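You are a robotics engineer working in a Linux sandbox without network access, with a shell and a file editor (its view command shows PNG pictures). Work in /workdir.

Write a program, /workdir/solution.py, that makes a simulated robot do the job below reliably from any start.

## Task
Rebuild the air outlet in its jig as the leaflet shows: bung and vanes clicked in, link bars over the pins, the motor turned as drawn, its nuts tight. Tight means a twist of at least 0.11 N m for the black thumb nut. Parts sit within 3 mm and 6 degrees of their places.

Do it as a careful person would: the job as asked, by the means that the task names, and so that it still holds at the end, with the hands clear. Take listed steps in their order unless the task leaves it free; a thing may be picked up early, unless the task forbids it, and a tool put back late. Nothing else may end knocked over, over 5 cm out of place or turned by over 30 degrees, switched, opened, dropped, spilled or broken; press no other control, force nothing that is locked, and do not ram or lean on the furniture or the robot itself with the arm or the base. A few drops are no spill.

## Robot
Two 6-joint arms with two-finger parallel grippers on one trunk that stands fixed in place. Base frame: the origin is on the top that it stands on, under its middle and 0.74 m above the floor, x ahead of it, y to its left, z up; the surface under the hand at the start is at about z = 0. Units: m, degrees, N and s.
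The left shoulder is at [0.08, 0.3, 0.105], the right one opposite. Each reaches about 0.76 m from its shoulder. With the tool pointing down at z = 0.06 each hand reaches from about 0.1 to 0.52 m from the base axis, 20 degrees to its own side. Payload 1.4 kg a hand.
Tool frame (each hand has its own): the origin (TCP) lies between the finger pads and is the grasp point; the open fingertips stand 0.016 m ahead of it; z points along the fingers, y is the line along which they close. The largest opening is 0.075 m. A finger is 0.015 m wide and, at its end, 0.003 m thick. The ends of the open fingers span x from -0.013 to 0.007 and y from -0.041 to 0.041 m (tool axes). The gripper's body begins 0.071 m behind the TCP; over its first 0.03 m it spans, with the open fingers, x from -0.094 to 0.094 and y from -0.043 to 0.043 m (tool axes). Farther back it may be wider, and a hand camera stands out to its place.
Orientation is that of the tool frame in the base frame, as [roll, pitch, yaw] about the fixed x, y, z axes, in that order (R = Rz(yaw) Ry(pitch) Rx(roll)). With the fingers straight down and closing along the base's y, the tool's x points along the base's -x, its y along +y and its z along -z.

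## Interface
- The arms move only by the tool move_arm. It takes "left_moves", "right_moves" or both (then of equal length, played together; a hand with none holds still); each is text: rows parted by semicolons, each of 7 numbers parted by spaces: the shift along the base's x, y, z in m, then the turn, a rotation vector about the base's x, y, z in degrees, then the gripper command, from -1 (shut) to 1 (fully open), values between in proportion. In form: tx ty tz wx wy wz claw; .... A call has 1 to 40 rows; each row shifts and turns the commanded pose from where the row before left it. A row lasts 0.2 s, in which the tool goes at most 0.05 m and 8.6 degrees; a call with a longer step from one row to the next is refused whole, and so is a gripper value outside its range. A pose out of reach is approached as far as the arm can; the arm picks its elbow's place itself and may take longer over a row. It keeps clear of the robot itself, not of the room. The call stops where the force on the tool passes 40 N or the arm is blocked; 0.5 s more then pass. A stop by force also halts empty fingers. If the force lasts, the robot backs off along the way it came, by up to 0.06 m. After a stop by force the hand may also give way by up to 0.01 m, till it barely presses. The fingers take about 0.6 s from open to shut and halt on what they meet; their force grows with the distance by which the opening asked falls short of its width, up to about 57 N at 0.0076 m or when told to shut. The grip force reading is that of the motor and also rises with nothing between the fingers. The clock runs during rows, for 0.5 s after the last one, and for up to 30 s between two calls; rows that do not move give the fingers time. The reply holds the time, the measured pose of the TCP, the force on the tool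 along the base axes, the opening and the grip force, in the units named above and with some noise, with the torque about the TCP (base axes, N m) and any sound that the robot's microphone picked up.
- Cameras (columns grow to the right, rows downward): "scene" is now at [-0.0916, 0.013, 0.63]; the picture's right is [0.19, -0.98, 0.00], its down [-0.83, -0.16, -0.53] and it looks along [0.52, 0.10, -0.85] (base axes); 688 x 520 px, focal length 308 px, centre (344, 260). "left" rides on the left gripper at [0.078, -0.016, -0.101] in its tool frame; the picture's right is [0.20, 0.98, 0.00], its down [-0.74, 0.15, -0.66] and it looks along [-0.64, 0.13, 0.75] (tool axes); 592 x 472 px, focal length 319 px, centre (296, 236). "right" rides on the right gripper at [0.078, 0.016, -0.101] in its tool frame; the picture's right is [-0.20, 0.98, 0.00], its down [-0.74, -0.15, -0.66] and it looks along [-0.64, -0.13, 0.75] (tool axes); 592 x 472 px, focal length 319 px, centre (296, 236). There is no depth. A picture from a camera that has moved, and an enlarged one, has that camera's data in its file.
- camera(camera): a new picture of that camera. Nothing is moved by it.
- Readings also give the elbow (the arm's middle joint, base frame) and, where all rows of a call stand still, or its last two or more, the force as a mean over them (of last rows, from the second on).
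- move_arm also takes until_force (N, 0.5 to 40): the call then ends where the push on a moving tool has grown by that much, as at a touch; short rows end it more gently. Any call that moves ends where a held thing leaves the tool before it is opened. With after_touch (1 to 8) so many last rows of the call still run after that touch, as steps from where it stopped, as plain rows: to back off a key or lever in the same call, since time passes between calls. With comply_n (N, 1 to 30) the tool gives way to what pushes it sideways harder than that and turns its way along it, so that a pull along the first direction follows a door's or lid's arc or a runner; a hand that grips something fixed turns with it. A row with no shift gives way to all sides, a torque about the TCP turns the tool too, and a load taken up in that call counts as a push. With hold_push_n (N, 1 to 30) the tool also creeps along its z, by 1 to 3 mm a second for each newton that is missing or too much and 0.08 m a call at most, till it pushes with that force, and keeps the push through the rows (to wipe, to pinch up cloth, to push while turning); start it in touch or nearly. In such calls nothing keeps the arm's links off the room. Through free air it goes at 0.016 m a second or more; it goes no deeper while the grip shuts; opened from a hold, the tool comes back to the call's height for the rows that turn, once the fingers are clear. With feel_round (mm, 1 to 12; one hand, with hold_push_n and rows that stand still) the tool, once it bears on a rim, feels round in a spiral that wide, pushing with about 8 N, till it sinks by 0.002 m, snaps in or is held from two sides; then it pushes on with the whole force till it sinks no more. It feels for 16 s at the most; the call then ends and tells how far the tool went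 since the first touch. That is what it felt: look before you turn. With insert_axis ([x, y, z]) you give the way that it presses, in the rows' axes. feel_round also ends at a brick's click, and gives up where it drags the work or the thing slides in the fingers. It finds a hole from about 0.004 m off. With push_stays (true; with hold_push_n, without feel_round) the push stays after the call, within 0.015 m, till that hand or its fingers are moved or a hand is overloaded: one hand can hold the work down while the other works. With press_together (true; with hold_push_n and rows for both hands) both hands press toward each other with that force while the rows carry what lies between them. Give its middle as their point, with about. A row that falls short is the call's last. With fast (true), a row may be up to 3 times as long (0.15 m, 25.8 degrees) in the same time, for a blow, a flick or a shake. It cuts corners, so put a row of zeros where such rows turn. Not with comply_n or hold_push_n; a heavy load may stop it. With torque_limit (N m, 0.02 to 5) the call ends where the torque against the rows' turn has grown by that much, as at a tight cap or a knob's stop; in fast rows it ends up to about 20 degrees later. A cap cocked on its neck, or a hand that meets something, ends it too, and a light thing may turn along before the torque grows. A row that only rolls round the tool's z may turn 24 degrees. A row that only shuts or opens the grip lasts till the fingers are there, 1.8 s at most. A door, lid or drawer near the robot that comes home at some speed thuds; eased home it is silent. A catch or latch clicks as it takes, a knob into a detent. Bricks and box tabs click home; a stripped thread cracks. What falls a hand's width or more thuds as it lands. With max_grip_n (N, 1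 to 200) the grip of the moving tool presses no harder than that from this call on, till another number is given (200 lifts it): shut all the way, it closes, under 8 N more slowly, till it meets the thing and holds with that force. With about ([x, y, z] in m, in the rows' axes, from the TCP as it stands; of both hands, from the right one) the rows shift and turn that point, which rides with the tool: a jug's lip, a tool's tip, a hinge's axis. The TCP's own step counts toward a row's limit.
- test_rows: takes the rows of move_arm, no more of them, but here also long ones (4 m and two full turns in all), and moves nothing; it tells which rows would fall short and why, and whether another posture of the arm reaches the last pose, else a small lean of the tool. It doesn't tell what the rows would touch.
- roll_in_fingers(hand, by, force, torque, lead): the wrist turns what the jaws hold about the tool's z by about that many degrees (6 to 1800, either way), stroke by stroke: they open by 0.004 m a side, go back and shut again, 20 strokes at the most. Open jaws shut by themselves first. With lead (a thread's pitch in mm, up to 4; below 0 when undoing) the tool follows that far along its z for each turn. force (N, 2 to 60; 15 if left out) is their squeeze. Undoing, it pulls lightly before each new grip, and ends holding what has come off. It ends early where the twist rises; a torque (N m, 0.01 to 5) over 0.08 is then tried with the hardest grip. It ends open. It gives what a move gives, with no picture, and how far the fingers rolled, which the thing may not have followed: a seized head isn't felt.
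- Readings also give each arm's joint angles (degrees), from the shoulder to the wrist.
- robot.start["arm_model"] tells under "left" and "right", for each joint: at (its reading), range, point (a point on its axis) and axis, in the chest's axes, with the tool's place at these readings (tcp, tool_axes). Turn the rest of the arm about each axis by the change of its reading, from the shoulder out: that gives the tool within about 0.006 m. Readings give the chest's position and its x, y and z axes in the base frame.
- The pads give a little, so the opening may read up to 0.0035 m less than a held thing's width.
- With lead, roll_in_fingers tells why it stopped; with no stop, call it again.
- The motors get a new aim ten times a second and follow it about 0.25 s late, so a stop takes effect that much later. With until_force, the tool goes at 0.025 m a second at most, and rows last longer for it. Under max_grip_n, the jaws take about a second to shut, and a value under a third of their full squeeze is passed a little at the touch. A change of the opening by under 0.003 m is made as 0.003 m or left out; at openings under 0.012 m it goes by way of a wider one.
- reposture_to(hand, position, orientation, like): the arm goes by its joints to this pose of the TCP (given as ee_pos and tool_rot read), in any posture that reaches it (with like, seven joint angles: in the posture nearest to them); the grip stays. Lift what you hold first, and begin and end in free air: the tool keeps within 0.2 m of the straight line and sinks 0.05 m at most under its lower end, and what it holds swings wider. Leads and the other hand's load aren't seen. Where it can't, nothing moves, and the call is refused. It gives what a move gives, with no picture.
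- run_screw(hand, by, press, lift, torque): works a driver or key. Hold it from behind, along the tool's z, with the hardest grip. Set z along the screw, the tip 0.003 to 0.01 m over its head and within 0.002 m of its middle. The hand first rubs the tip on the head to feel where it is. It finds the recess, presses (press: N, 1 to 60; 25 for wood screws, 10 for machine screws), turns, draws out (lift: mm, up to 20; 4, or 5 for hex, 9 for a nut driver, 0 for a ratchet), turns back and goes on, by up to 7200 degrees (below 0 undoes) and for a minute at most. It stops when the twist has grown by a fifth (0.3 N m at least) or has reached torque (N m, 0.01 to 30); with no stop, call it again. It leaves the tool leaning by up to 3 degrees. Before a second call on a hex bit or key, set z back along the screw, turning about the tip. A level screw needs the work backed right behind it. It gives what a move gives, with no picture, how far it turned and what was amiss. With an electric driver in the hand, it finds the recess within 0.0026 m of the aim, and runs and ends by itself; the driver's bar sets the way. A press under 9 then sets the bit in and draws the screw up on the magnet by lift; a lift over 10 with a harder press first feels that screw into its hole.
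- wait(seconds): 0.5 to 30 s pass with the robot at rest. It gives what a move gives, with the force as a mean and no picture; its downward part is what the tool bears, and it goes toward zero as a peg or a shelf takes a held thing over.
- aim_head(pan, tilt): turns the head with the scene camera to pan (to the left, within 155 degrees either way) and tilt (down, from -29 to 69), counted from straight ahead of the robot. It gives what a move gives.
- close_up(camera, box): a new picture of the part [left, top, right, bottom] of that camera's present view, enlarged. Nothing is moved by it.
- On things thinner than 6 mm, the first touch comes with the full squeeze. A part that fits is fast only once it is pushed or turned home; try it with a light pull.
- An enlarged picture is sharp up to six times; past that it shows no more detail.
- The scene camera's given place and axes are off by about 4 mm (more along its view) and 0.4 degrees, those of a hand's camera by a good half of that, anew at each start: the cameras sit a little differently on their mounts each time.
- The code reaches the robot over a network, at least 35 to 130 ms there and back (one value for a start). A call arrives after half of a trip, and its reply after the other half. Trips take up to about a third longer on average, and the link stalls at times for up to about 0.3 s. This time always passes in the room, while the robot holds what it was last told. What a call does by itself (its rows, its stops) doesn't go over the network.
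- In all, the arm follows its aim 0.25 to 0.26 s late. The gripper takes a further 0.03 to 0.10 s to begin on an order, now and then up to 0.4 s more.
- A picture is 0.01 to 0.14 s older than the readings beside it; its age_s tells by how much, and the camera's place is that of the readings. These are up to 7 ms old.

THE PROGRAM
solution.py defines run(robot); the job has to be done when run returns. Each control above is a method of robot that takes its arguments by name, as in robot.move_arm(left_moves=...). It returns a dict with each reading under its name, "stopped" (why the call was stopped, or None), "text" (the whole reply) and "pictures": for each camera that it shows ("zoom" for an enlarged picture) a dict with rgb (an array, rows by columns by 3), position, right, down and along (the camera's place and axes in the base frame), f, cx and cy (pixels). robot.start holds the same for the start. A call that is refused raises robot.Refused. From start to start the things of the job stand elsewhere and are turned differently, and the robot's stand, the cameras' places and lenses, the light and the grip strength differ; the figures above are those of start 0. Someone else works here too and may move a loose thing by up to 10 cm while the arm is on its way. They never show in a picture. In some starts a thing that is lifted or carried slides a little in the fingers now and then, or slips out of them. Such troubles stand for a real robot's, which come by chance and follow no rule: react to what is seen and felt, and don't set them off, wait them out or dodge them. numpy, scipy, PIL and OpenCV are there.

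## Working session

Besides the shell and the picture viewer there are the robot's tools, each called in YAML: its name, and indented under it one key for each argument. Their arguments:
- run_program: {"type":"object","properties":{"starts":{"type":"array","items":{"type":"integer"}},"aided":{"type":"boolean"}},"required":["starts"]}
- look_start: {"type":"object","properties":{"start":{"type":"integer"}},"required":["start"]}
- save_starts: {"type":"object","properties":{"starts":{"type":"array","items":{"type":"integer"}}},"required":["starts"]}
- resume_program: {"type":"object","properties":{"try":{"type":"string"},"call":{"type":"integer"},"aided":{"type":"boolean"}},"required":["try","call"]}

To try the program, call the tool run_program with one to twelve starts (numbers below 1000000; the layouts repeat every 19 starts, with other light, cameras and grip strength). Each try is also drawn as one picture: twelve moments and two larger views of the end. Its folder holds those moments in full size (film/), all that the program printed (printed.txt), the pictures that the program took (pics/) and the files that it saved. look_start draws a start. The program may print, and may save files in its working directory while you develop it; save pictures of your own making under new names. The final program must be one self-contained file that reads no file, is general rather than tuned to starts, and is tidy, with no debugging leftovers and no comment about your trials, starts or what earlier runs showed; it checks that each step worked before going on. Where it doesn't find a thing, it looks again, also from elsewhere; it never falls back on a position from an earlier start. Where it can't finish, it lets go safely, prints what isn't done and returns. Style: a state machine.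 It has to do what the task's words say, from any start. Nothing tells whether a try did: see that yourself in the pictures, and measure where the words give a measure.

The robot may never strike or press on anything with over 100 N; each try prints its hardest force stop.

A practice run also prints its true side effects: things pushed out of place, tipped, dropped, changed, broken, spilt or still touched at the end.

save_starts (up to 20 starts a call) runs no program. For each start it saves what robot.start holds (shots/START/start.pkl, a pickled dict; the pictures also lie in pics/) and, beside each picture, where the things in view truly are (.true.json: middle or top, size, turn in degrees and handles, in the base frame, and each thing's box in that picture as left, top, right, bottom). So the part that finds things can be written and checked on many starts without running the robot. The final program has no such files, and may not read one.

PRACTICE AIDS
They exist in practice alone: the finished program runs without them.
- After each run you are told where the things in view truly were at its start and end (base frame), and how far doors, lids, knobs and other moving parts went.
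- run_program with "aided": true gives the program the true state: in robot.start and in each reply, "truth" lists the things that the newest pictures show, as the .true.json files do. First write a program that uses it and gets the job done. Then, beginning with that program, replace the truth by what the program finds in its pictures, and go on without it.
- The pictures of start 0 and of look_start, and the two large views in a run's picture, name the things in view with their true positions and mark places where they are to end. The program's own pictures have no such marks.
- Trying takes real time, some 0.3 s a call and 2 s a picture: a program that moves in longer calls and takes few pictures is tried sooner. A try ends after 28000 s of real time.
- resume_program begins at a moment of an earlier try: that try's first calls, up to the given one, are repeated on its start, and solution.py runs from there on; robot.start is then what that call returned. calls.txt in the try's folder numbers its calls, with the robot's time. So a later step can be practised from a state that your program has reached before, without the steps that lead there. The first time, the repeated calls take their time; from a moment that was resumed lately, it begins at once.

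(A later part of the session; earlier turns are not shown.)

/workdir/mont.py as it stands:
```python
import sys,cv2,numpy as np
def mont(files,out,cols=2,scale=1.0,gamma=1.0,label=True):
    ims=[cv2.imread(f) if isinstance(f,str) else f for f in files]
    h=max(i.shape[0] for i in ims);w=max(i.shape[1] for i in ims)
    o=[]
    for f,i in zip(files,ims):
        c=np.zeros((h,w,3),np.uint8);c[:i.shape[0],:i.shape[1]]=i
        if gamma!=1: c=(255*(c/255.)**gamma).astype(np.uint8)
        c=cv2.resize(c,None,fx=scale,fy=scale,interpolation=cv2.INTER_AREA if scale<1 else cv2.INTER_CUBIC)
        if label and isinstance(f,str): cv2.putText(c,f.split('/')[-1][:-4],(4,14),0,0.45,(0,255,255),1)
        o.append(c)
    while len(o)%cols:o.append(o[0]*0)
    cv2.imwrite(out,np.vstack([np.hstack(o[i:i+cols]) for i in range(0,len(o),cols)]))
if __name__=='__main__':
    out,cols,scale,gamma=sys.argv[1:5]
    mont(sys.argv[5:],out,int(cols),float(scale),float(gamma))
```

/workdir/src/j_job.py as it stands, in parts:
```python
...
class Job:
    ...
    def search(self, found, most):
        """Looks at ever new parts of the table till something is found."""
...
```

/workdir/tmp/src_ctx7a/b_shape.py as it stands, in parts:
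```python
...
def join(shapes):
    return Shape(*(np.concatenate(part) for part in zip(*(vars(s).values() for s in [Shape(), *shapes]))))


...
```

```bash
cd /workdir; for s in 25 23 27 31; do echo == $s; grep "swing\|!! None\|tighten t\|choose\|SETB" runs/023_start$s/log.txt | awk '/nut 1 choose|motor choose/{f=1} f' | python3 -c "
import sys,re
o=[]
for l in sys.stdin:
    m=re.search(r'swing (-?\d+)>(-?\d+) at (-?\d+) M \[ *(\S+) +(\S+) +(\S+?) *\]',l)
    if m:
        a,b=int(m[1]),int(m[2])
        if b<a: o.append(('W' if b==-90 else '')+m[6].rstrip('.')+('@'+m[3] if b==-90 and int(m[3])>-80 else ''))
    elif 'tighten' in l: o.append('T:')
    elif 'choose' in l: o.append('\n'+l.split('choose')[0].strip())
    elif 'SETB' in l: o.append('SETBACK')
print(' '.join(o))"; done; echo; awk '/nut 1 reach_nut/{f=1} f' runs/023_start21/log.txt | grep -v "frame True 0.[89]\|frame True 1" | sed -n '49,85p' | cut -c1-150
```

```text
== 25

435 motor W9 W5 W5 W7 W4 W6 W7 W5 W10 W3 W-7@76 T: 5 8 8 6 6 7 6 9 10 7 7 4 5 9 6 W6 W-6@79 T: 8 9 7 8 8 4 9 6 4 6 7 13 6 13 13 W-18@61 T: 32 
579 nut 1 W5 W8 W9 W4 W8 W8 W2 W6 W6 W8 W4 W10 W-11@44 T: 25 36 
676 nut 2
== 23

400 motor W5 W9 W7 W-10@72 T: 2 7 7 5 5 5 5 9 10 5 6 6 10 6 7 W6 W-7@76 T: 9 6 11 11 7 5 7 8 4 5 6 4 4 6 4 W6 W6 W8 W8 W1 W3 W-12 T: 14 20 26 23 27 33 
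597 nut 1 W5 W8 W6 W9 W3 W5 W6 W4 W6 W8 W6 W5 W-16@35 T: 35 
713 nut 2
== 27

450 motor W3 W6 W5 W-2@55 T: 7 4 5 6 8 2 6 5 8 3 7 8 5 8 8 W5 W-5@80 T: 5 7 10 8 2 9 4 10 5 6 5 7 5 4 5 W-5@73 T: 5 3 7 8 2 7 9 6 3 3 5 6 10 8 8 W3 W-5@72 T: 7 10 8 9 6 4 6 7 7 7 8 7 8 7 8 W7 W-8@80 T: 9 2 2 7 7 2 7 4 4 5 9 8 7 5 9 W-8@79 T: 6 4 2 5 6 8 7 6 4 4 8 7 9 9 7 W-6@81 T: 8 2 0 3 4 6 7 7 4 5 7 8 7 6 8 W7 W-7@61 T: 5 8 7 6 4 4 9 4 8 8 7 4 5 6 4 W-6@58 T: 16 12 16 19 25 24 30 
746 nut 1 W9 W9 W2 W6 W5 W8 W2 W8 W4 W4 W5 W3 W-19@24 T: 24 31 
858 nut 2
== 31

399 motor W5 W6 W2 W6 W7 W3 W5 W6 W5 W7 W7 W13 W-12@83 T: 22 22 23 26 35 
518 nut 1 W5 W4 W1 W3 W8 W7 W3 W8 W4 W8 W5 W-10@67 T: 11 6 6 4 2 1 4 7 6 7 7 6 5 7 1 W-18@-25 T: 39 
672 nut 2

 541 nut 1 tighten t1016 real1111 right F[ 3.3  2.4 -0.1] gap 31.6
 543       swing 90>84 at 84 M [ -4. -26.   7.] off [ 0.1 -0.9 -3.1] F[-2.4 -1.9 -0.1] gap 16.7
 544       swing 84>78 at 78 M [  6. -13.   8.] off [ 0.4 -1.  -3.4] F[-2.4 -2.8  0.6] gap 16.7
 545       swing 78>72 at 72 M [  1. -14.   8.] off [ 0.2 -0.6 -3.3] F[-3.  -3.3  0.2] gap 16.7
 546       swing 72>66 at 66 M [ 13. -20.   8.] off [-0.1 -0.3 -3.2] F[-3.3 -4.9 -0.3] gap 16.7
 547       swing 66>60 at 60 M [-12.  -8.   9.] off [-1.6 -1.  -2.2] F[-2.1 -2.6 -0.5] gap 16.7
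 548       swing 60>54 at 54 M [1. 4. 4.] off [-1.  -0.5 -3.2] F[-2.6 -3.1 -0.6] gap 16.7
 549       swing 54>48 at 48 M [  1. -16.   1.] off [-0.5 -0.3 -3. ] F[-2.4 -2.4  0.8] gap 16.7
 550       swing 48>42 at 42 M [  7. -13.   7.] off [-0.5 -0.1 -3. ] F[-3.7 -3.2 -0.2] gap 16.7
 551       swing 42>36 at 37 M [-10.  -1.   5.] off [-1.6 -0.1 -1.8] F[-2.5 -3.  -0.2] gap 16.7
 552       swing 36>30 at 30 M [  6. -11.   7.] off [-0.9  0.3 -3. ] F[-2.8 -1.9  0.8] gap 16.7
 553       swing 30>24 at 24 M [-17.  -1.   6.] off [-0.6  0.4 -2.6] F[-0.4 -1.3 -0.7] gap 16.7
 554       swing 24>18 at 18 M [-14.  -4.   5.] off [-2.1  0.1 -1.9] F[-0.8 -1.4 -2.6] gap 16.7
 555       swing 18>12 at 12 M [ -1. -21.   4.] off [-1.  -0.1 -3.1] F[-4.2 -3.3  0.3] gap 16.7
 556       swing 12>6 at 6 M [-6. 20.  6.] off [-0.7  0.5 -2.7] F[3.6 1.6 0.2] gap 16.7
 557       swing 6>0 at 0 M [11. 17.  6.] off [-1.1  0.8 -2.7] F[ 3.4  0.7 -0.5] gap 16.7
 558       press 0 F[-1.2 -1.9 -0.6] gap 16.7
 560       swing 0>90 at 90 M [-2.  3. -7.] off [-0.5 -1.1 -1.3] F[2.  1.  0.8] gap 31.6
 561    frame True 0.75 n85 tcp moved [ 0.3 -0.7 -1. ] [-0.1  0.  -0. ] n165
 561    fit nut OK sup 0.64 n79 col 0.63 sh 0.98 at [ 353.5 -124.7   35.2] yaw 0 up 1.00 moved [ 0.   0.5 -0.9 -0.1  0.3  0. ] n166
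 561 nut 1 wind t1042 real1152 right F[2.  1.  0.8] gap 31.6
 563       swing 90>-90 at -89 M [ 17. -13.   4.] off [-0.7  2.9  0. ] F[1.1 1.  1. ] gap 16.7
 565       swing -90>90 at 90 M [-3.  0. -7.] off [ 1.4 -0.3  0.3] F[3.3 1.6 1. ] gap 31.6
 566    fit nut OK sup 0.57 n77 col 0.64 sh 0.97 at [ 353.4 -125.1   35.1] yaw 0 up 1.00 moved [-0.1  0.1  0.4 -0.3  0.   0. ] n168
 566 nut 1 wind t1059 real1175 right F[3.3 1.6 1. ] gap 31.6
 568       swing 90>-90 at -89 M [-8. -4.  7.] off [-0.4  2.3  0.3] F[1.9 1.8 1.4] gap 16.7
 570       swing -90>90 at 90 M [-2.  4. -5.] off [ 0.1 -1.3 -0.1] F[2.7 2.8 0. ] gap 31.6
 571    fit nut OK sup 0.63 n73 col 0.61 sh 0.97 at [ 353.5 -124.8   34.8] yaw 0 up 1.00 moved [-0.   0.4  0.2  0.   0.4  0. ] n169
 571 nut 1 wind t1078 real1198 right F[2.7 2.8 0. ] gap 31.6
 573       swing 90>-90 at -88 M [-3. 11.  7.] off [-0.6  2.2 -0.2] F[3.8 2.8 0.7] gap 16.7
 575       swing -90>90 at 90 M [-5.  3. -1.] off [ 1.7 -0.4  0.5] F[3.3 1.9 0.5] gap 32.0
 576    frame True 0.79 n86 tcp moved [-0.2 -1.   0.4] [-0.2  0.  -0. ] n170
 576    fit nut OK sup 0.64 n85 col 0.62 sh 0.97 at [ 353.4 -125.1   34.8] yaw 0 up 1.00 moved [-0.  -0.   0.5 -0.3 -0.1  0. ] n171
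 576 nut 1 wind t1096 real1221 right F[3.3 1.9 0.5] gap 32.0
 578       swing 90>-90 at -88 M [ 15. -20.   7.] off [-0.5  2.2 -0.3] F[ 1.1  1.7 -0.6] gap 16.7
 580       swing -90>90 at 90 M [-4.  6. -4.] off [-0.8  0.3  0.3] F[2.4 2.2 0.5] gap 31.6
 581    fit nut OK sup 0.68 n88 col 0.61 sh 0.97 at [ 353.4 -125.2   34.3] yaw 0 up 1.00 moved [-0.  -0.  -0.  -0.3  0.   0. ] n172
```

```bash
cd /workdir; python3 mont.py tmp/m.png 3 0.75 1.0 runs/023_start21/n147.jpg runs/023_start21/n148.jpg runs/023_start21/n149.jpg runs/023_start21/n164.jpg runs/023_start21/n166.jpg runs/023_start21/n168.jpg
```

```text
(no output)
```

View /workdir/tmp/m.png

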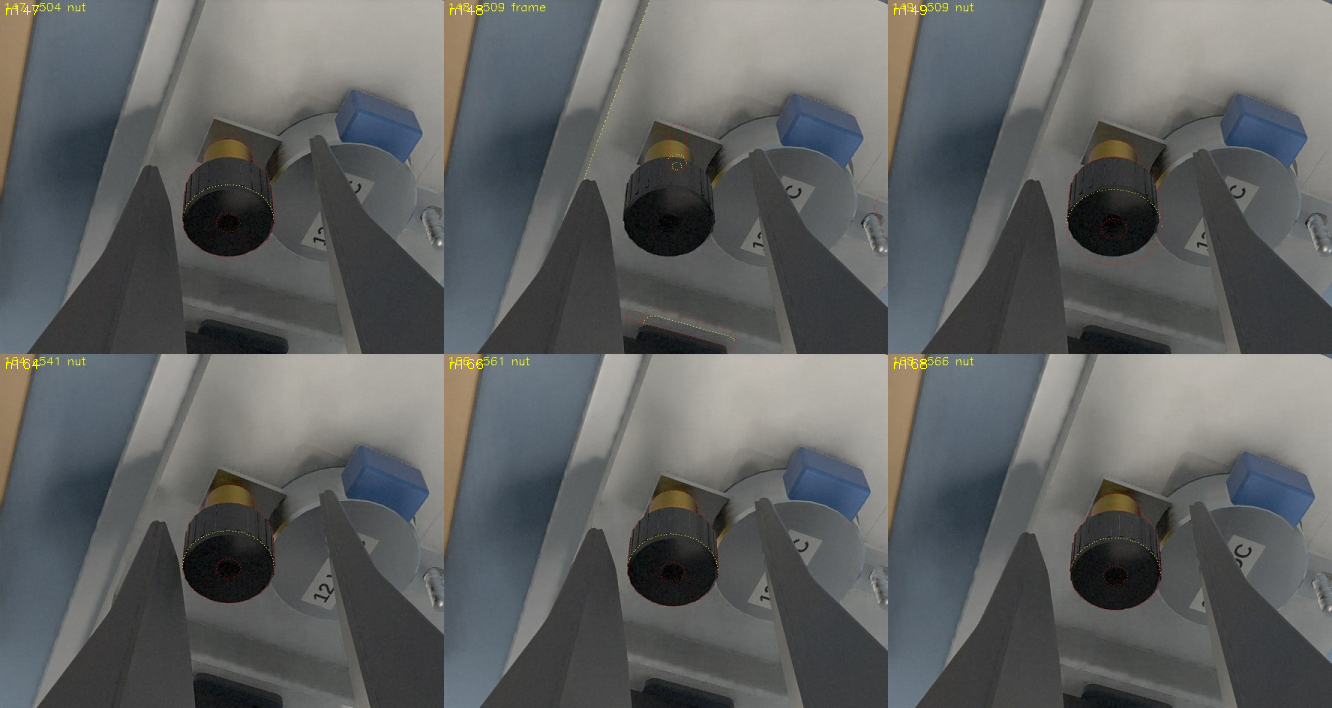

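```bash
cd /workdir; ls; wc -l src/*.py exp/*.py
```

```text
build.py
dev.py
ed.py
exp
fit_boards.py
fit_fingers.py
fit_frame.py
fit_parts.py
fit_vane.py
fit_vane2.py
kin.py
lib0.py
mock.py
mont.py
pics
runs
shots
snap.py
solution.py
src
start0
t1.py
tmp
   111 src/a_head.py
   187 src/b_shape.py
   142 src/c_models.py
   346 src/d_fit.py
   358 src/e_arm.py
   116 src/f_kinds.py
   144 src/g_world.py
   190 src/h_plan.py
   101 src/i_scout.py
   487 src/j_job.py
   132 exp/dbg.py
    37 exp/e1.py
    33 exp/e2.py
    25 exp/e3.py
    38 exp/e4.py
    99 exp/e5.py
     6 exp/e6.py
    17 exp/feel.py
    12 exp/surv.py
    42 exp/x0.py
  2623 total
```

```bash
cd /workdir; cat src/j_job.py
```

```text
# -------------------------------------------------------------------------- the job

class Hold:
    """A part between the pads.  They centre and square it; in their plane it may shift and turn."""

    def __init__(self, arm, grasp, thing):
        self.arm, self.grasp, self.thing = arm, grasp, thing
        self.pads = inv(grasp.pose) @ grasp.pads
        free = self.freedoms()
        away = as_six(inv(arm.tool() @ self.pads) @ thing.pose @ grasp.pads)
        self.pose = self.pads @ offset(free @ np.linalg.lstsq(free, away, rcond=None)[0]) @ inv(grasp.pads)

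    def freedoms(self):
        """The motions that the pads allow, in their axes: up, level, a tilt, and a spin of what is round."""
        up = unit(self.arm.tool()[2, :3] * (1, 0, 1))
        spin = self.grasp.pads[2, :3] * (not self.grasp.flat and not self.thing.kind.round)
        return block_diag(np.c_[up, np.cross(EY, up)], np.c_[EY, spin])

    def doubt(self, up, level, tilt):
        """Covariance in the part's axes of such motions (mm, degrees)."""
        free = self.freedoms() * (up * MM, level * MM, tilt * DEG, max(tilt, 2) * DEG)
        change = adjoint(inv(self.pose) @ self.pads)
        return change @ (free @ free.T + spread(0.1, 0.4, 0.1, 0.7, 0.1, 0.7)) @ change.T

    def placed(self):
        return self.arm.tool() @ self.pose

    def firm(self):
        return self.arm.gap > 0.45 * self.grasp.width

    def balls(self):
        points = apply(self.pose, self.thing.kind.dots)
        return np.c_[points, np.full(len(points), 2 * MM)]


class Step:
    """One line of the leaflet, and how far it has got."""

    def __init__(self, name, kind, seat):
        self.name, self.kind, self.seat = name, kind, seat
        self.thing, self.done = None, False
        self.setbacks = self.effort = 0
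        self.drags = []


class State(Enum):
    SURVEY = auto()
    CHOOSE = auto()
    FIND = auto()
    PLAN = auto()
    PICK = auto()
    SET_DOWN = auto()
    INSERT = auto()
    FEEL = auto()
    PRESS = auto()
    RELEASE = auto()
    CHECK = auto()
    REACH_NUT = auto()
    WIND = auto()
    TIGHTEN = auto()
    RECOVER = auto()
    FINISH = auto()
    DONE = auto()


class Job:
    """The state machine.  Each state is the method of its name, which returns the next state."""

    PARK = np.array([0, -25, 95, 70, 90, 0]) * DEG
    MOST_SETBACKS, MOST_STATES = 8, 110
    SPIRAL = 2.2 * MM * np.array([(0, 0), (0, 1), (1, 1), (1, 0), (1, -1), (0, -1), (-1, -1), (-1, 0), (-1, 1), (0, 0),
                                  (1, 0), (2, 0.5), (2, -0.5), (1, 0), (-1, 0), (-2, -0.5), (-2, 0.5), (-1, 0), (0, 0)])
    NUT_GRASP = hand((0, 0, 30 * MM))
    NUT_OPENING = 32 * MM

    def __init__(self, robot):
        self.robot = robot
        self.arms = [Arm(robot, side) for side in ("left", "right")]
        self.eyes = {arm: Eye(robot, arm.side, arm) for arm in self.arms}
        self.scene = Eye(robot, "scene")
        self.world = World()
        self.scout = Scout(self.world, self.arms)
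        self.steps = [Step(*step) for step in LEAFLET_STEPS]
        self.step, self.arm = self.steps[0], self.arms[0]
        self.move = self.hold = None
        self.views = {arm: [] for arm in self.arms}

    def run(self):
        state = State.SURVEY
        while state is not State.DONE:
            self.step.effort += 1
            if self.step.effort > self.MOST_STATES or self.step.setbacks >= self.MOST_SETBACKS:
                state = State.FINISH
            try:
                state = getattr(self, state.name.lower())()
            except (Setback, self.robot.Refused) as trouble:
                print("%s, %s: %s" % (self.step.name, state.name.lower(), trouble))
                self.step.setbacks += 1
                state = State.RECOVER

    # -- getting about

    @property
    def eye(self):
        return self.eyes[self.arm]

    @property
    def seat(self):
        return self.world.frame @ self.step.seat

    def space(self, arm, without=(), parked=True, caution=1.0):
        other, = (a for a in self.arms if a is not arm)
        return Space(self.world, arm, other, self.PARK if parked else other.true_angles(), without, caution)

    def travel(self, posture):
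        """Takes the working arm, with what it holds, to a posture."""
        hold = self.hold
        space = self.space(self.arm, [hold.thing] if hold else [], parked=False)
        way = space.route(posture, self.arm.gap, hold.balls() if hold else Space.NO_LOAD)
        if way is None:
            raise Setback("the %s arm finds no clear way" % self.arm.side)
        self.arm.travel(way)
        if hold and not hold.firm():
            raise Setback("the part has slipped out")

    def use(self, arm):
        """Makes an arm the working one; the other gets out of its way."""
        if arm is not self.arm and np.abs(self.arm.true_angles() - self.PARK).max() > 6 * DEG:
            self.travel(self.PARK)
        self.arm = arm

    def best_view(self, arm, points, weights):
        """The new viewpoint from which an arm sees the most of some points, and how much that is."""
        eye, q = self.eyes[arm], self.space(arm).viewpoints()
        cameras = arm.chain.tool(q) @ eye.mount
        seen = (points - cameras[:, None, :3, 3]) @ cameras[:, :3, :3]
        pixels = eye.whole.project(seen)
        shown = eye.whole.shows(pixels, 10) & (eye.whole.sample(pixels, eye.whole.covered)[..., 0] == 0)
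        worth = (shown * sharpness(seen, eye.whole.f)) @ weights
        for before in self.views[arm]:
            worth *= 1 - np.exp(-np.sum((q - before) ** 2, 1) / (45 * DEG) ** 2)
        return worth.max(), q[worth.argmax()]

    def look_from(self, arm, posture):
        self.use(arm)
        self.views[arm].append(posture)
        self.travel(posture)
        return self.scout.survey(self.eye)

    def search(self, found, most):
        """Looks at ever new parts of the table till something is found."""
        world = self.world
        for _ in range(most):
            if found():
                break
            cells = world.inside(world.CELLS, 0.03)
            worth, posture, arm = max(((*self.best_view(arm, world.CELLS[cells], world.interest[cells]), arm)
                                       for arm in self.arms), key=lambda view: view[0] * (1 + (view[2] is self.arm)))
            self.look_from(arm, posture)
        return found()

    # -- the states

    def survey(self):
        """Finds the frame, learns both arms' errors from it, and finds the other things."""
        world = self.world
        self.scout.survey(self.scene)
        for arm in self.arms:
            self.arm = arm
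            self.travel(self.PARK)
            self.eye.find_mount()
        self.scout.survey(self.scene)
        if not self.search(lambda: world.frame is not None, 8):
            raise Setback("the frame is not found")
        marks = apply(world.frame, spots((0,), np.linspace(-225, 225, 16), DECK)[0])
        for arm in self.arms:
            framed = (self.look_from(arm, self.best_view(arm, marks, np.ones(len(marks)))[1]) for _ in range(7))
            if not all(any(framed) for _ in range(4)):
                raise Setback("the %s camera does not find the frame" % arm.side)
        self.search(lambda: not world.lost(), 10)
        return State.CHOOSE

    def choose(self):
        """Takes up the first step that isn't done, with the leftmost part of its kind."""
        steps = [step for step in self.steps if not step.done]
        if not steps:
            return State.FINISH
        step = self.step = steps[0]
        if not step.thing:
            taken = [other.thing for other in self.steps]
            step.thing = max((thing for thing in self.world.things if thing.kind is step.kind and thing not in taken),
                             key=lambda thing: -1 if thing.pose is None else thing.pose[1, 3])
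        return State.PLAN

    def find(self):
        """Looks for the part where it may be, then everywhere."""
        world, thing = self.world, self.step.thing
        self.views = {arm: [] for arm in self.arms}
        self.scout.survey(self.eye)
        if not self.search(lambda: thing.pose is not None, 6):
            world.interest[:], thing.strayed = 1, True
            self.scout.survey(self.scene)
            if not self.search(lambda: thing.pose is not None, 12):
                raise Setback("it is not found")
        return State.PLAN

    def plan(self):
        thing, hold = self.step.thing, self.hold
        if thing.pose is None:
            return State.FIND
        if thing.fitted:
            return State.CHECK
        for caution in (1, 0.4, -0.2):
            spaces = [self.space(arm, [thing], caution=caution) for arm in self.arms]
            self.move = plan_move(self.world, spaces, thing, self.seat, hold)
            if self.move:
                break
        else:
            raise Setback("no hand can bring it to its place")
        if hold:
            return State.INSERT if self.move.final else State.SET_DOWN
        thing.pose = thing.pose @ self.move.taken
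        return State.PICK

    def pick(self):
        thing, grasp, arm = self.step.thing, self.move.grasp, self.move.arm
        planned = thing.pose
        self.use(arm)
        self.travel(arm.postures(standoff(planned @ grasp.pose)))
        arm.grip(grasp.opening)
        if not self.scout.check(self.eye, thing, 0.03, 7, 7, 4, 3, 3, 7, flip=True):
            return self.miss()
        if not close_to(thing.pose, planned, 8 * MM, 8 * DEG):
            return State.PLAN
        arm.steer(thing.pose @ grasp.pose @ shift(z=-0.016), 0.01)
        if not self.scout.check(self.eye, thing, 0.018, 1.5, 1.5, 1.5, 1, 1, 2):
            arm.steer(standoff(thing.pose @ grasp.pose), 0.01)
            return self.miss()
        arm.approach(thing.pose @ grasp.pose, 0.012 * arm.tool()[:3, 2], 1.8 * MM, 2 * DEG)
        if not close_to(arm.tool(), thing.pose @ grasp.pose, 3.5 * MM, 4 * DEG):
            raise Setback("the hand does not get round it")
        arm.grip(0)
        if arm.gap < 0.45 * grasp.width:
            thing.board = None
            self.world.forget(thing, thing.middle)
            raise Setback("the fingers shut on nothing")
        if not -3.5 * MM < arm.gap - grasp.width < 1.5 * MM:
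            raise Setback("the fingers shut to %.1f mm" % (arm.gap / MM))
        self.hold, thing.board, arm.clicked = Hold(arm, grasp, thing), None, False
        if self.move.final and thing.kind.sits(thing.pose, self.seat, 4.5 * MM, 6 * DEG):
            return State.PRESS
        arm.steer(shift(z=0.02) @ arm.tool(), free=False)
        return State.INSERT if self.move.final else State.SET_DOWN

    def miss(self):
        """The part is not where it was: it has to be looked for."""
        thing = self.step.thing
        print("%s: it is not where it was" % self.step.name)
        self.step.setbacks += 0.5
        self.world.forget(thing.board or thing, thing.middle)
        return State.FIND

    def look_at_load(self, *doubts):
        """Takes a picture of the held part and what is under it, and notes how it lies in the hand.

        The doubts are tried in turn; one that is wider counts only if it gives a better fit.
        """
        hold, eye = self.hold, self.eye
        kind = hold.thing.kind
        picture = eye.look(kind.around(hold.placed(), max(0.015, 0.05 - kind.size / 2)))
        whole = picture.cover
        picture.cover += kind.model.shape.mute().at(inv(eye.mount) @ hold.pose)
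        framed = self.scout.take_bearings(eye, picture, [hold.thing])
        picture.cover = whole
        fits = [locate(kind.model, picture, inv(eye.mount) @ hold.pose, hold.doubt(*doubt)) for doubt in doubts]
        fit = fits[np.argmax([fit.support - 0.03 * k for k, fit in enumerate(fits)])]
        if fit.support > 0.5:
            hold.pose = eye.mount @ fit.pose
        return framed

    def set_down(self):
        arm, hold, put = self.arm, self.hold, self.move.put
        self.travel(arm.postures(shift(z=0.025) @ put @ inv(hold.pose)))
        self.look_at_load((1, 1, 1.5), (5, 1.5, 4), (8, 6, 12))
        arm.steer(put @ inv(hold.pose), 4 * MM, free=False)
        arm.press(put @ inv(hold.pose), -3 * EZ)
        return State.RELEASE

    def height(self):
        """How far the held part is over its seat."""
        return self.hold.placed()[2, 3] - self.move.put[2, 3]

    def insert(self):
        """Brings the part over its seat, lines it up by sight, and lowers it."""
        arm, hold, put, entry = self.arm, self.hold, self.move.put, self.step.kind.entry
        self.travel(arm.postures(shift(z=entry + 0.014) @ put @ inv(hold.pose)))
        self.look_at_load((1, 1, 1.5), (5, 1.5, 4), (8, 6, 12))
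        over = shift(z=entry + 0.004) @ put
        arm.steer(over @ inv(hold.pose))
        if not self.look_at_load((0.7, 0.7, 1), (5, 1.5, 4)) and not self.scout.take_bearings(
                self.eye, self.eye.look(), [hold.thing]):
            raise Setback("the frame is not seen")
        arm.approach(over @ inv(hold.pose), -0.009 * EZ, np.array([1, 0.9, 4]) * MM, 1.2 * DEG, 2)
        arm.steer(shift(z=0.002) @ put @ inv(hold.pose), 3 * MM, free=False)
        arm.press(arm.tool(), -4 * EZ, put[:3, 3])
        return State.FEEL if self.height() > 0.5 * entry else State.PRESS

    def feel(self):
        """Slides the part about on the rim that it stands on, till it sinks."""
        arm, hold, put = self.arm, self.hold, self.move.put
        rim = self.height()
        for point in self.SPIRAL[:10 if self.step.kind is NUTS else None]:
            goal = shift(*point, self.height()) @ put
            force = 2 * unit((goal - hold.placed())[:3, 3]) - 5 * EZ
            arm.steer(goal @ inv(hold.pose), 1.2 * MM, free=False, rest=1,
                      give=arm.give(arm.true_angles(), force, goal[:3, 3]))
            rim = max(rim, self.height())
            if self.height() < rim - 3.5 * MM:
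                break
        return State.PRESS

    def press(self):
        """Pushes the part home, harder and harder; if it stays high, it is lifted for a new try."""
        arm, hold, kind = self.arm, self.hold, self.step.kind
        home = arm.tool()
        for force in range(5, kind.push + 1, 4):
            if arm.clicked or (not kind.clicks and self.height() < 0.5 * MM):
                break
            home[2, 3] = arm.tool()[2, 3] - np.clip(self.height(), None, 3 * MM)
            try:
                arm.press(home, -force * EZ, self.move.put[:3, 3])
            except Stopped:
                break
        for _ in range(1 if self.height() < 2.5 * MM else 2):
            home[2, 3] = arm.tool()[2, 3] - min(self.height(), 0)
            arm.press(home, np.zeros(3))
        if not hold.firm():
            raise Setback("the part has slipped out")
        touch = self.height()
        if touch > 2.5 * MM and not (kind.clicks and arm.clicked):
            arm.steer(shift(z=kind.entry + 0.005) @ arm.tool(), free=False)
            hold.pose = inv(arm.tool()) @ shift(z=min(kind.entry - touch, 0)) @ hold.placed()
            raise Setback("it stands %.0f mm over its seat" % (touch / MM))
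        if kind.clicks and not arm.clicked:
            print("%s: no click was heard" % self.step.name)
        hold.thing.fitted = True
        return State.RELEASE

    def release(self):
        hold, self.hold = self.hold, None
        hold.thing.pose = self.move.put
        self.arm.grip(hold.grasp.opening)
        self.arm.steer(self.arm.tool() @ shift(z=-0.03), 8 * MM, free=False)
        return State.PLAN

    def check(self):
        """Looks whether the part sits where it should."""
        step, thing, seat = self.step, self.step.thing, self.move.put
        clicked = step.kind.clicks and self.arm.clicked
        for margin in (0.025, 0.07):
            seen = self.scout.check(self.eye, thing, margin, 1, 1, 2, 1.5, 1.5, 1.5)
            if seen and step.kind.sits(thing.pose, seat, np.array([3, 3, 5.5 if step.kind is NUTS else 3]) * MM, 6 * DEG):
                break
        else:
            thing.fitted = clicked
            if not clicked and not seen:
                return self.miss()
            if not clicked:
                raise Setback("it does not sit in its place")
            print("%s: it clicked in, but the picture does not bear that out" % step.name)
        if step.kind is NUTS:
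            return State.REACH_NUT
        thing.pose, thing.fast, step.done = seat, step.kind.clicks, True
        return State.CHOOSE

    def nut_tools(self, angles):
        """Tool poses round the nut, turned so far from the arm's line to it."""
        x, y, _ = self.seat[:3, 3]
        bearing = np.arctan2(y - self.arm.chain.points[0, 1], x - self.arm.chain.points[0, 0])
        return flat_pose(x, y, self.step.thing.pose[2, 3], bearing + np.asarray(angles) * DEG) @ self.NUT_GRASP

    def swing(self, start, end, **options):
        angles = np.linspace(start, end, int(abs(end - start) / 7.5) + 2)[1:]
        self.arm.follow(self.arm.postures(self.nut_tools(angles)), **options)

    def look_at_nut(self):
        """Notes how high the nut stands on its stud, and returns that."""
        nut, seat = self.step.thing, self.seat
        nut.pose = shift(z=nut.pose[2, 3] - seat[2, 3]) @ seat
        if not self.scout.check(self.eye, nut, 0.03, 0.4, 0.4, 2, 0.7, 0.7, 0.1):
            raise Setback("the nut is not seen on its stud")
        return nut.pose[2, 3] - seat[2, 3]

    def reach_nut(self):
        """Brings the nearer hand down round the nut, wound up for a stroke."""
        self.use(min(self.arms, key=lambda arm: np.linalg.norm(arm.chain.points[0] - self.seat[:3, 3])))
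        self.travel(self.arm.postures(shift(z=0.025) @ self.nut_tools(90)))
        self.arm.grip(self.NUT_OPENING)
        self.look_at_nut()
        self.arm.steer(self.nut_tools(90))
        return State.WIND

    def take_nut(self, force):
        self.arm.grip(0, max_grip_n=force)
        if abs(self.arm.gap - 17 * MM) > 2.5 * MM:
            raise Setback("the fingers shut to %.1f mm" % (self.arm.gap / MM))

    def wind_back(self):
        """Lets go of the nut and turns the hand back; returns how far the nut is from the end of its thread."""
        self.arm.grip(self.NUT_OPENING, max_grip_n=200)
        self.swing(wrap(yaw_of(self.arm.tool()) - yaw_of(self.nut_tools(0))) / DEG, 90)
        return self.look_at_nut() + THREAD * MM

    def wind(self):
        """Turns the nut down by half a turn, or till it resists."""
        self.take_nut(40)
        self.step.thing.pose = shift(z=-0.5 * MM) @ self.step.thing.pose
        try:
            self.swing(90, -90, free=False, rest=0, torque_limit=0.15)
            self.step.drags.append(self.arm.torque[2])
            resists = self.arm.torque[2] > np.median(self.step.drags) + 0.1
        except Stopped:
            resists = True
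        self.wind_back()
        return State.TIGHTEN if resists else State.WIND

    def tighten(self):
        """Turns on in small steps till the twist, less the arm's own drag, is twice what is asked."""
        arm = self.arm
        drag = np.clip(np.median(self.step.drags or [0.08]), 0.03, 0.2)
        self.take_nut(200)
        tight = False
        for angle in range(90, 0, -6):
            self.swing(angle, angle - 6, free=False, rest=1)
            tight = arm.torque[2] - drag > 0.22
            if tight:
                break
        arm.press(arm.tool(), np.zeros(3))
        if self.wind_back() > 2.5 * MM and tight:
            raise Setback("it jams on its thread")
        if not tight:
            return State.WIND
        arm.steer(shift(z=0.03) @ arm.tool(), 8 * MM, free=False)
        self.step.done = True
        return State.CHOOSE

    def recover(self):
        """Gets the hand free after a setback, and goes on from what is known."""
        arm, hold = self.arm, self.hold
        if hold and not hold.firm():
            self.world.forget(hold.thing, hold.placed()[:3, 3])
            self.hold = None
        if not self.hold and arm.claw == -1:
            arm.grip(arm.gap + 0.02, max_grip_n=200)
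        if not self.hold and arm.tool()[2, 3] < 0.12:
            arm.steer(arm.tool() @ shift(z=-0.03), 8 * MM, free=False)
        return State.CHOOSE if self.world.frame is not None else State.SURVEY

    def let_go(self):
        """Lowers what the hand holds till it rests on something, and opens the hand."""
        arm, hold, self.hold = self.arm, self.hold, None
        if hold:
            low = apply(hold.placed(), hold.thing.kind.corners)[:, 2].min()
            with suppress(Setback, self.robot.Refused):
                arm.steer(shift(z=-low) @ arm.tool(), free=False, until_force=6)
            hold.thing.pose = hold.placed()
        with suppress(Setback, self.robot.Refused):
            self.recover()

    def finish(self):
        """Lets go, takes the hands away and tells what isn't done."""
        self.let_go()
        for arm in [self.arm] + self.arms:
            try:
                self.use(arm)
                self.travel(self.PARK)
            except (Setback, self.robot.Refused) as trouble:
                print("the %s arm is not parked: %s" % (arm.side, trouble))
        left = [step.name for step in self.steps if not step.done]
        print("Not done: " + ", ".join(left) if left else "The outlet is rebuilt.")
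        return State.DONE


def run(robot):
    Job(robot).run()
```

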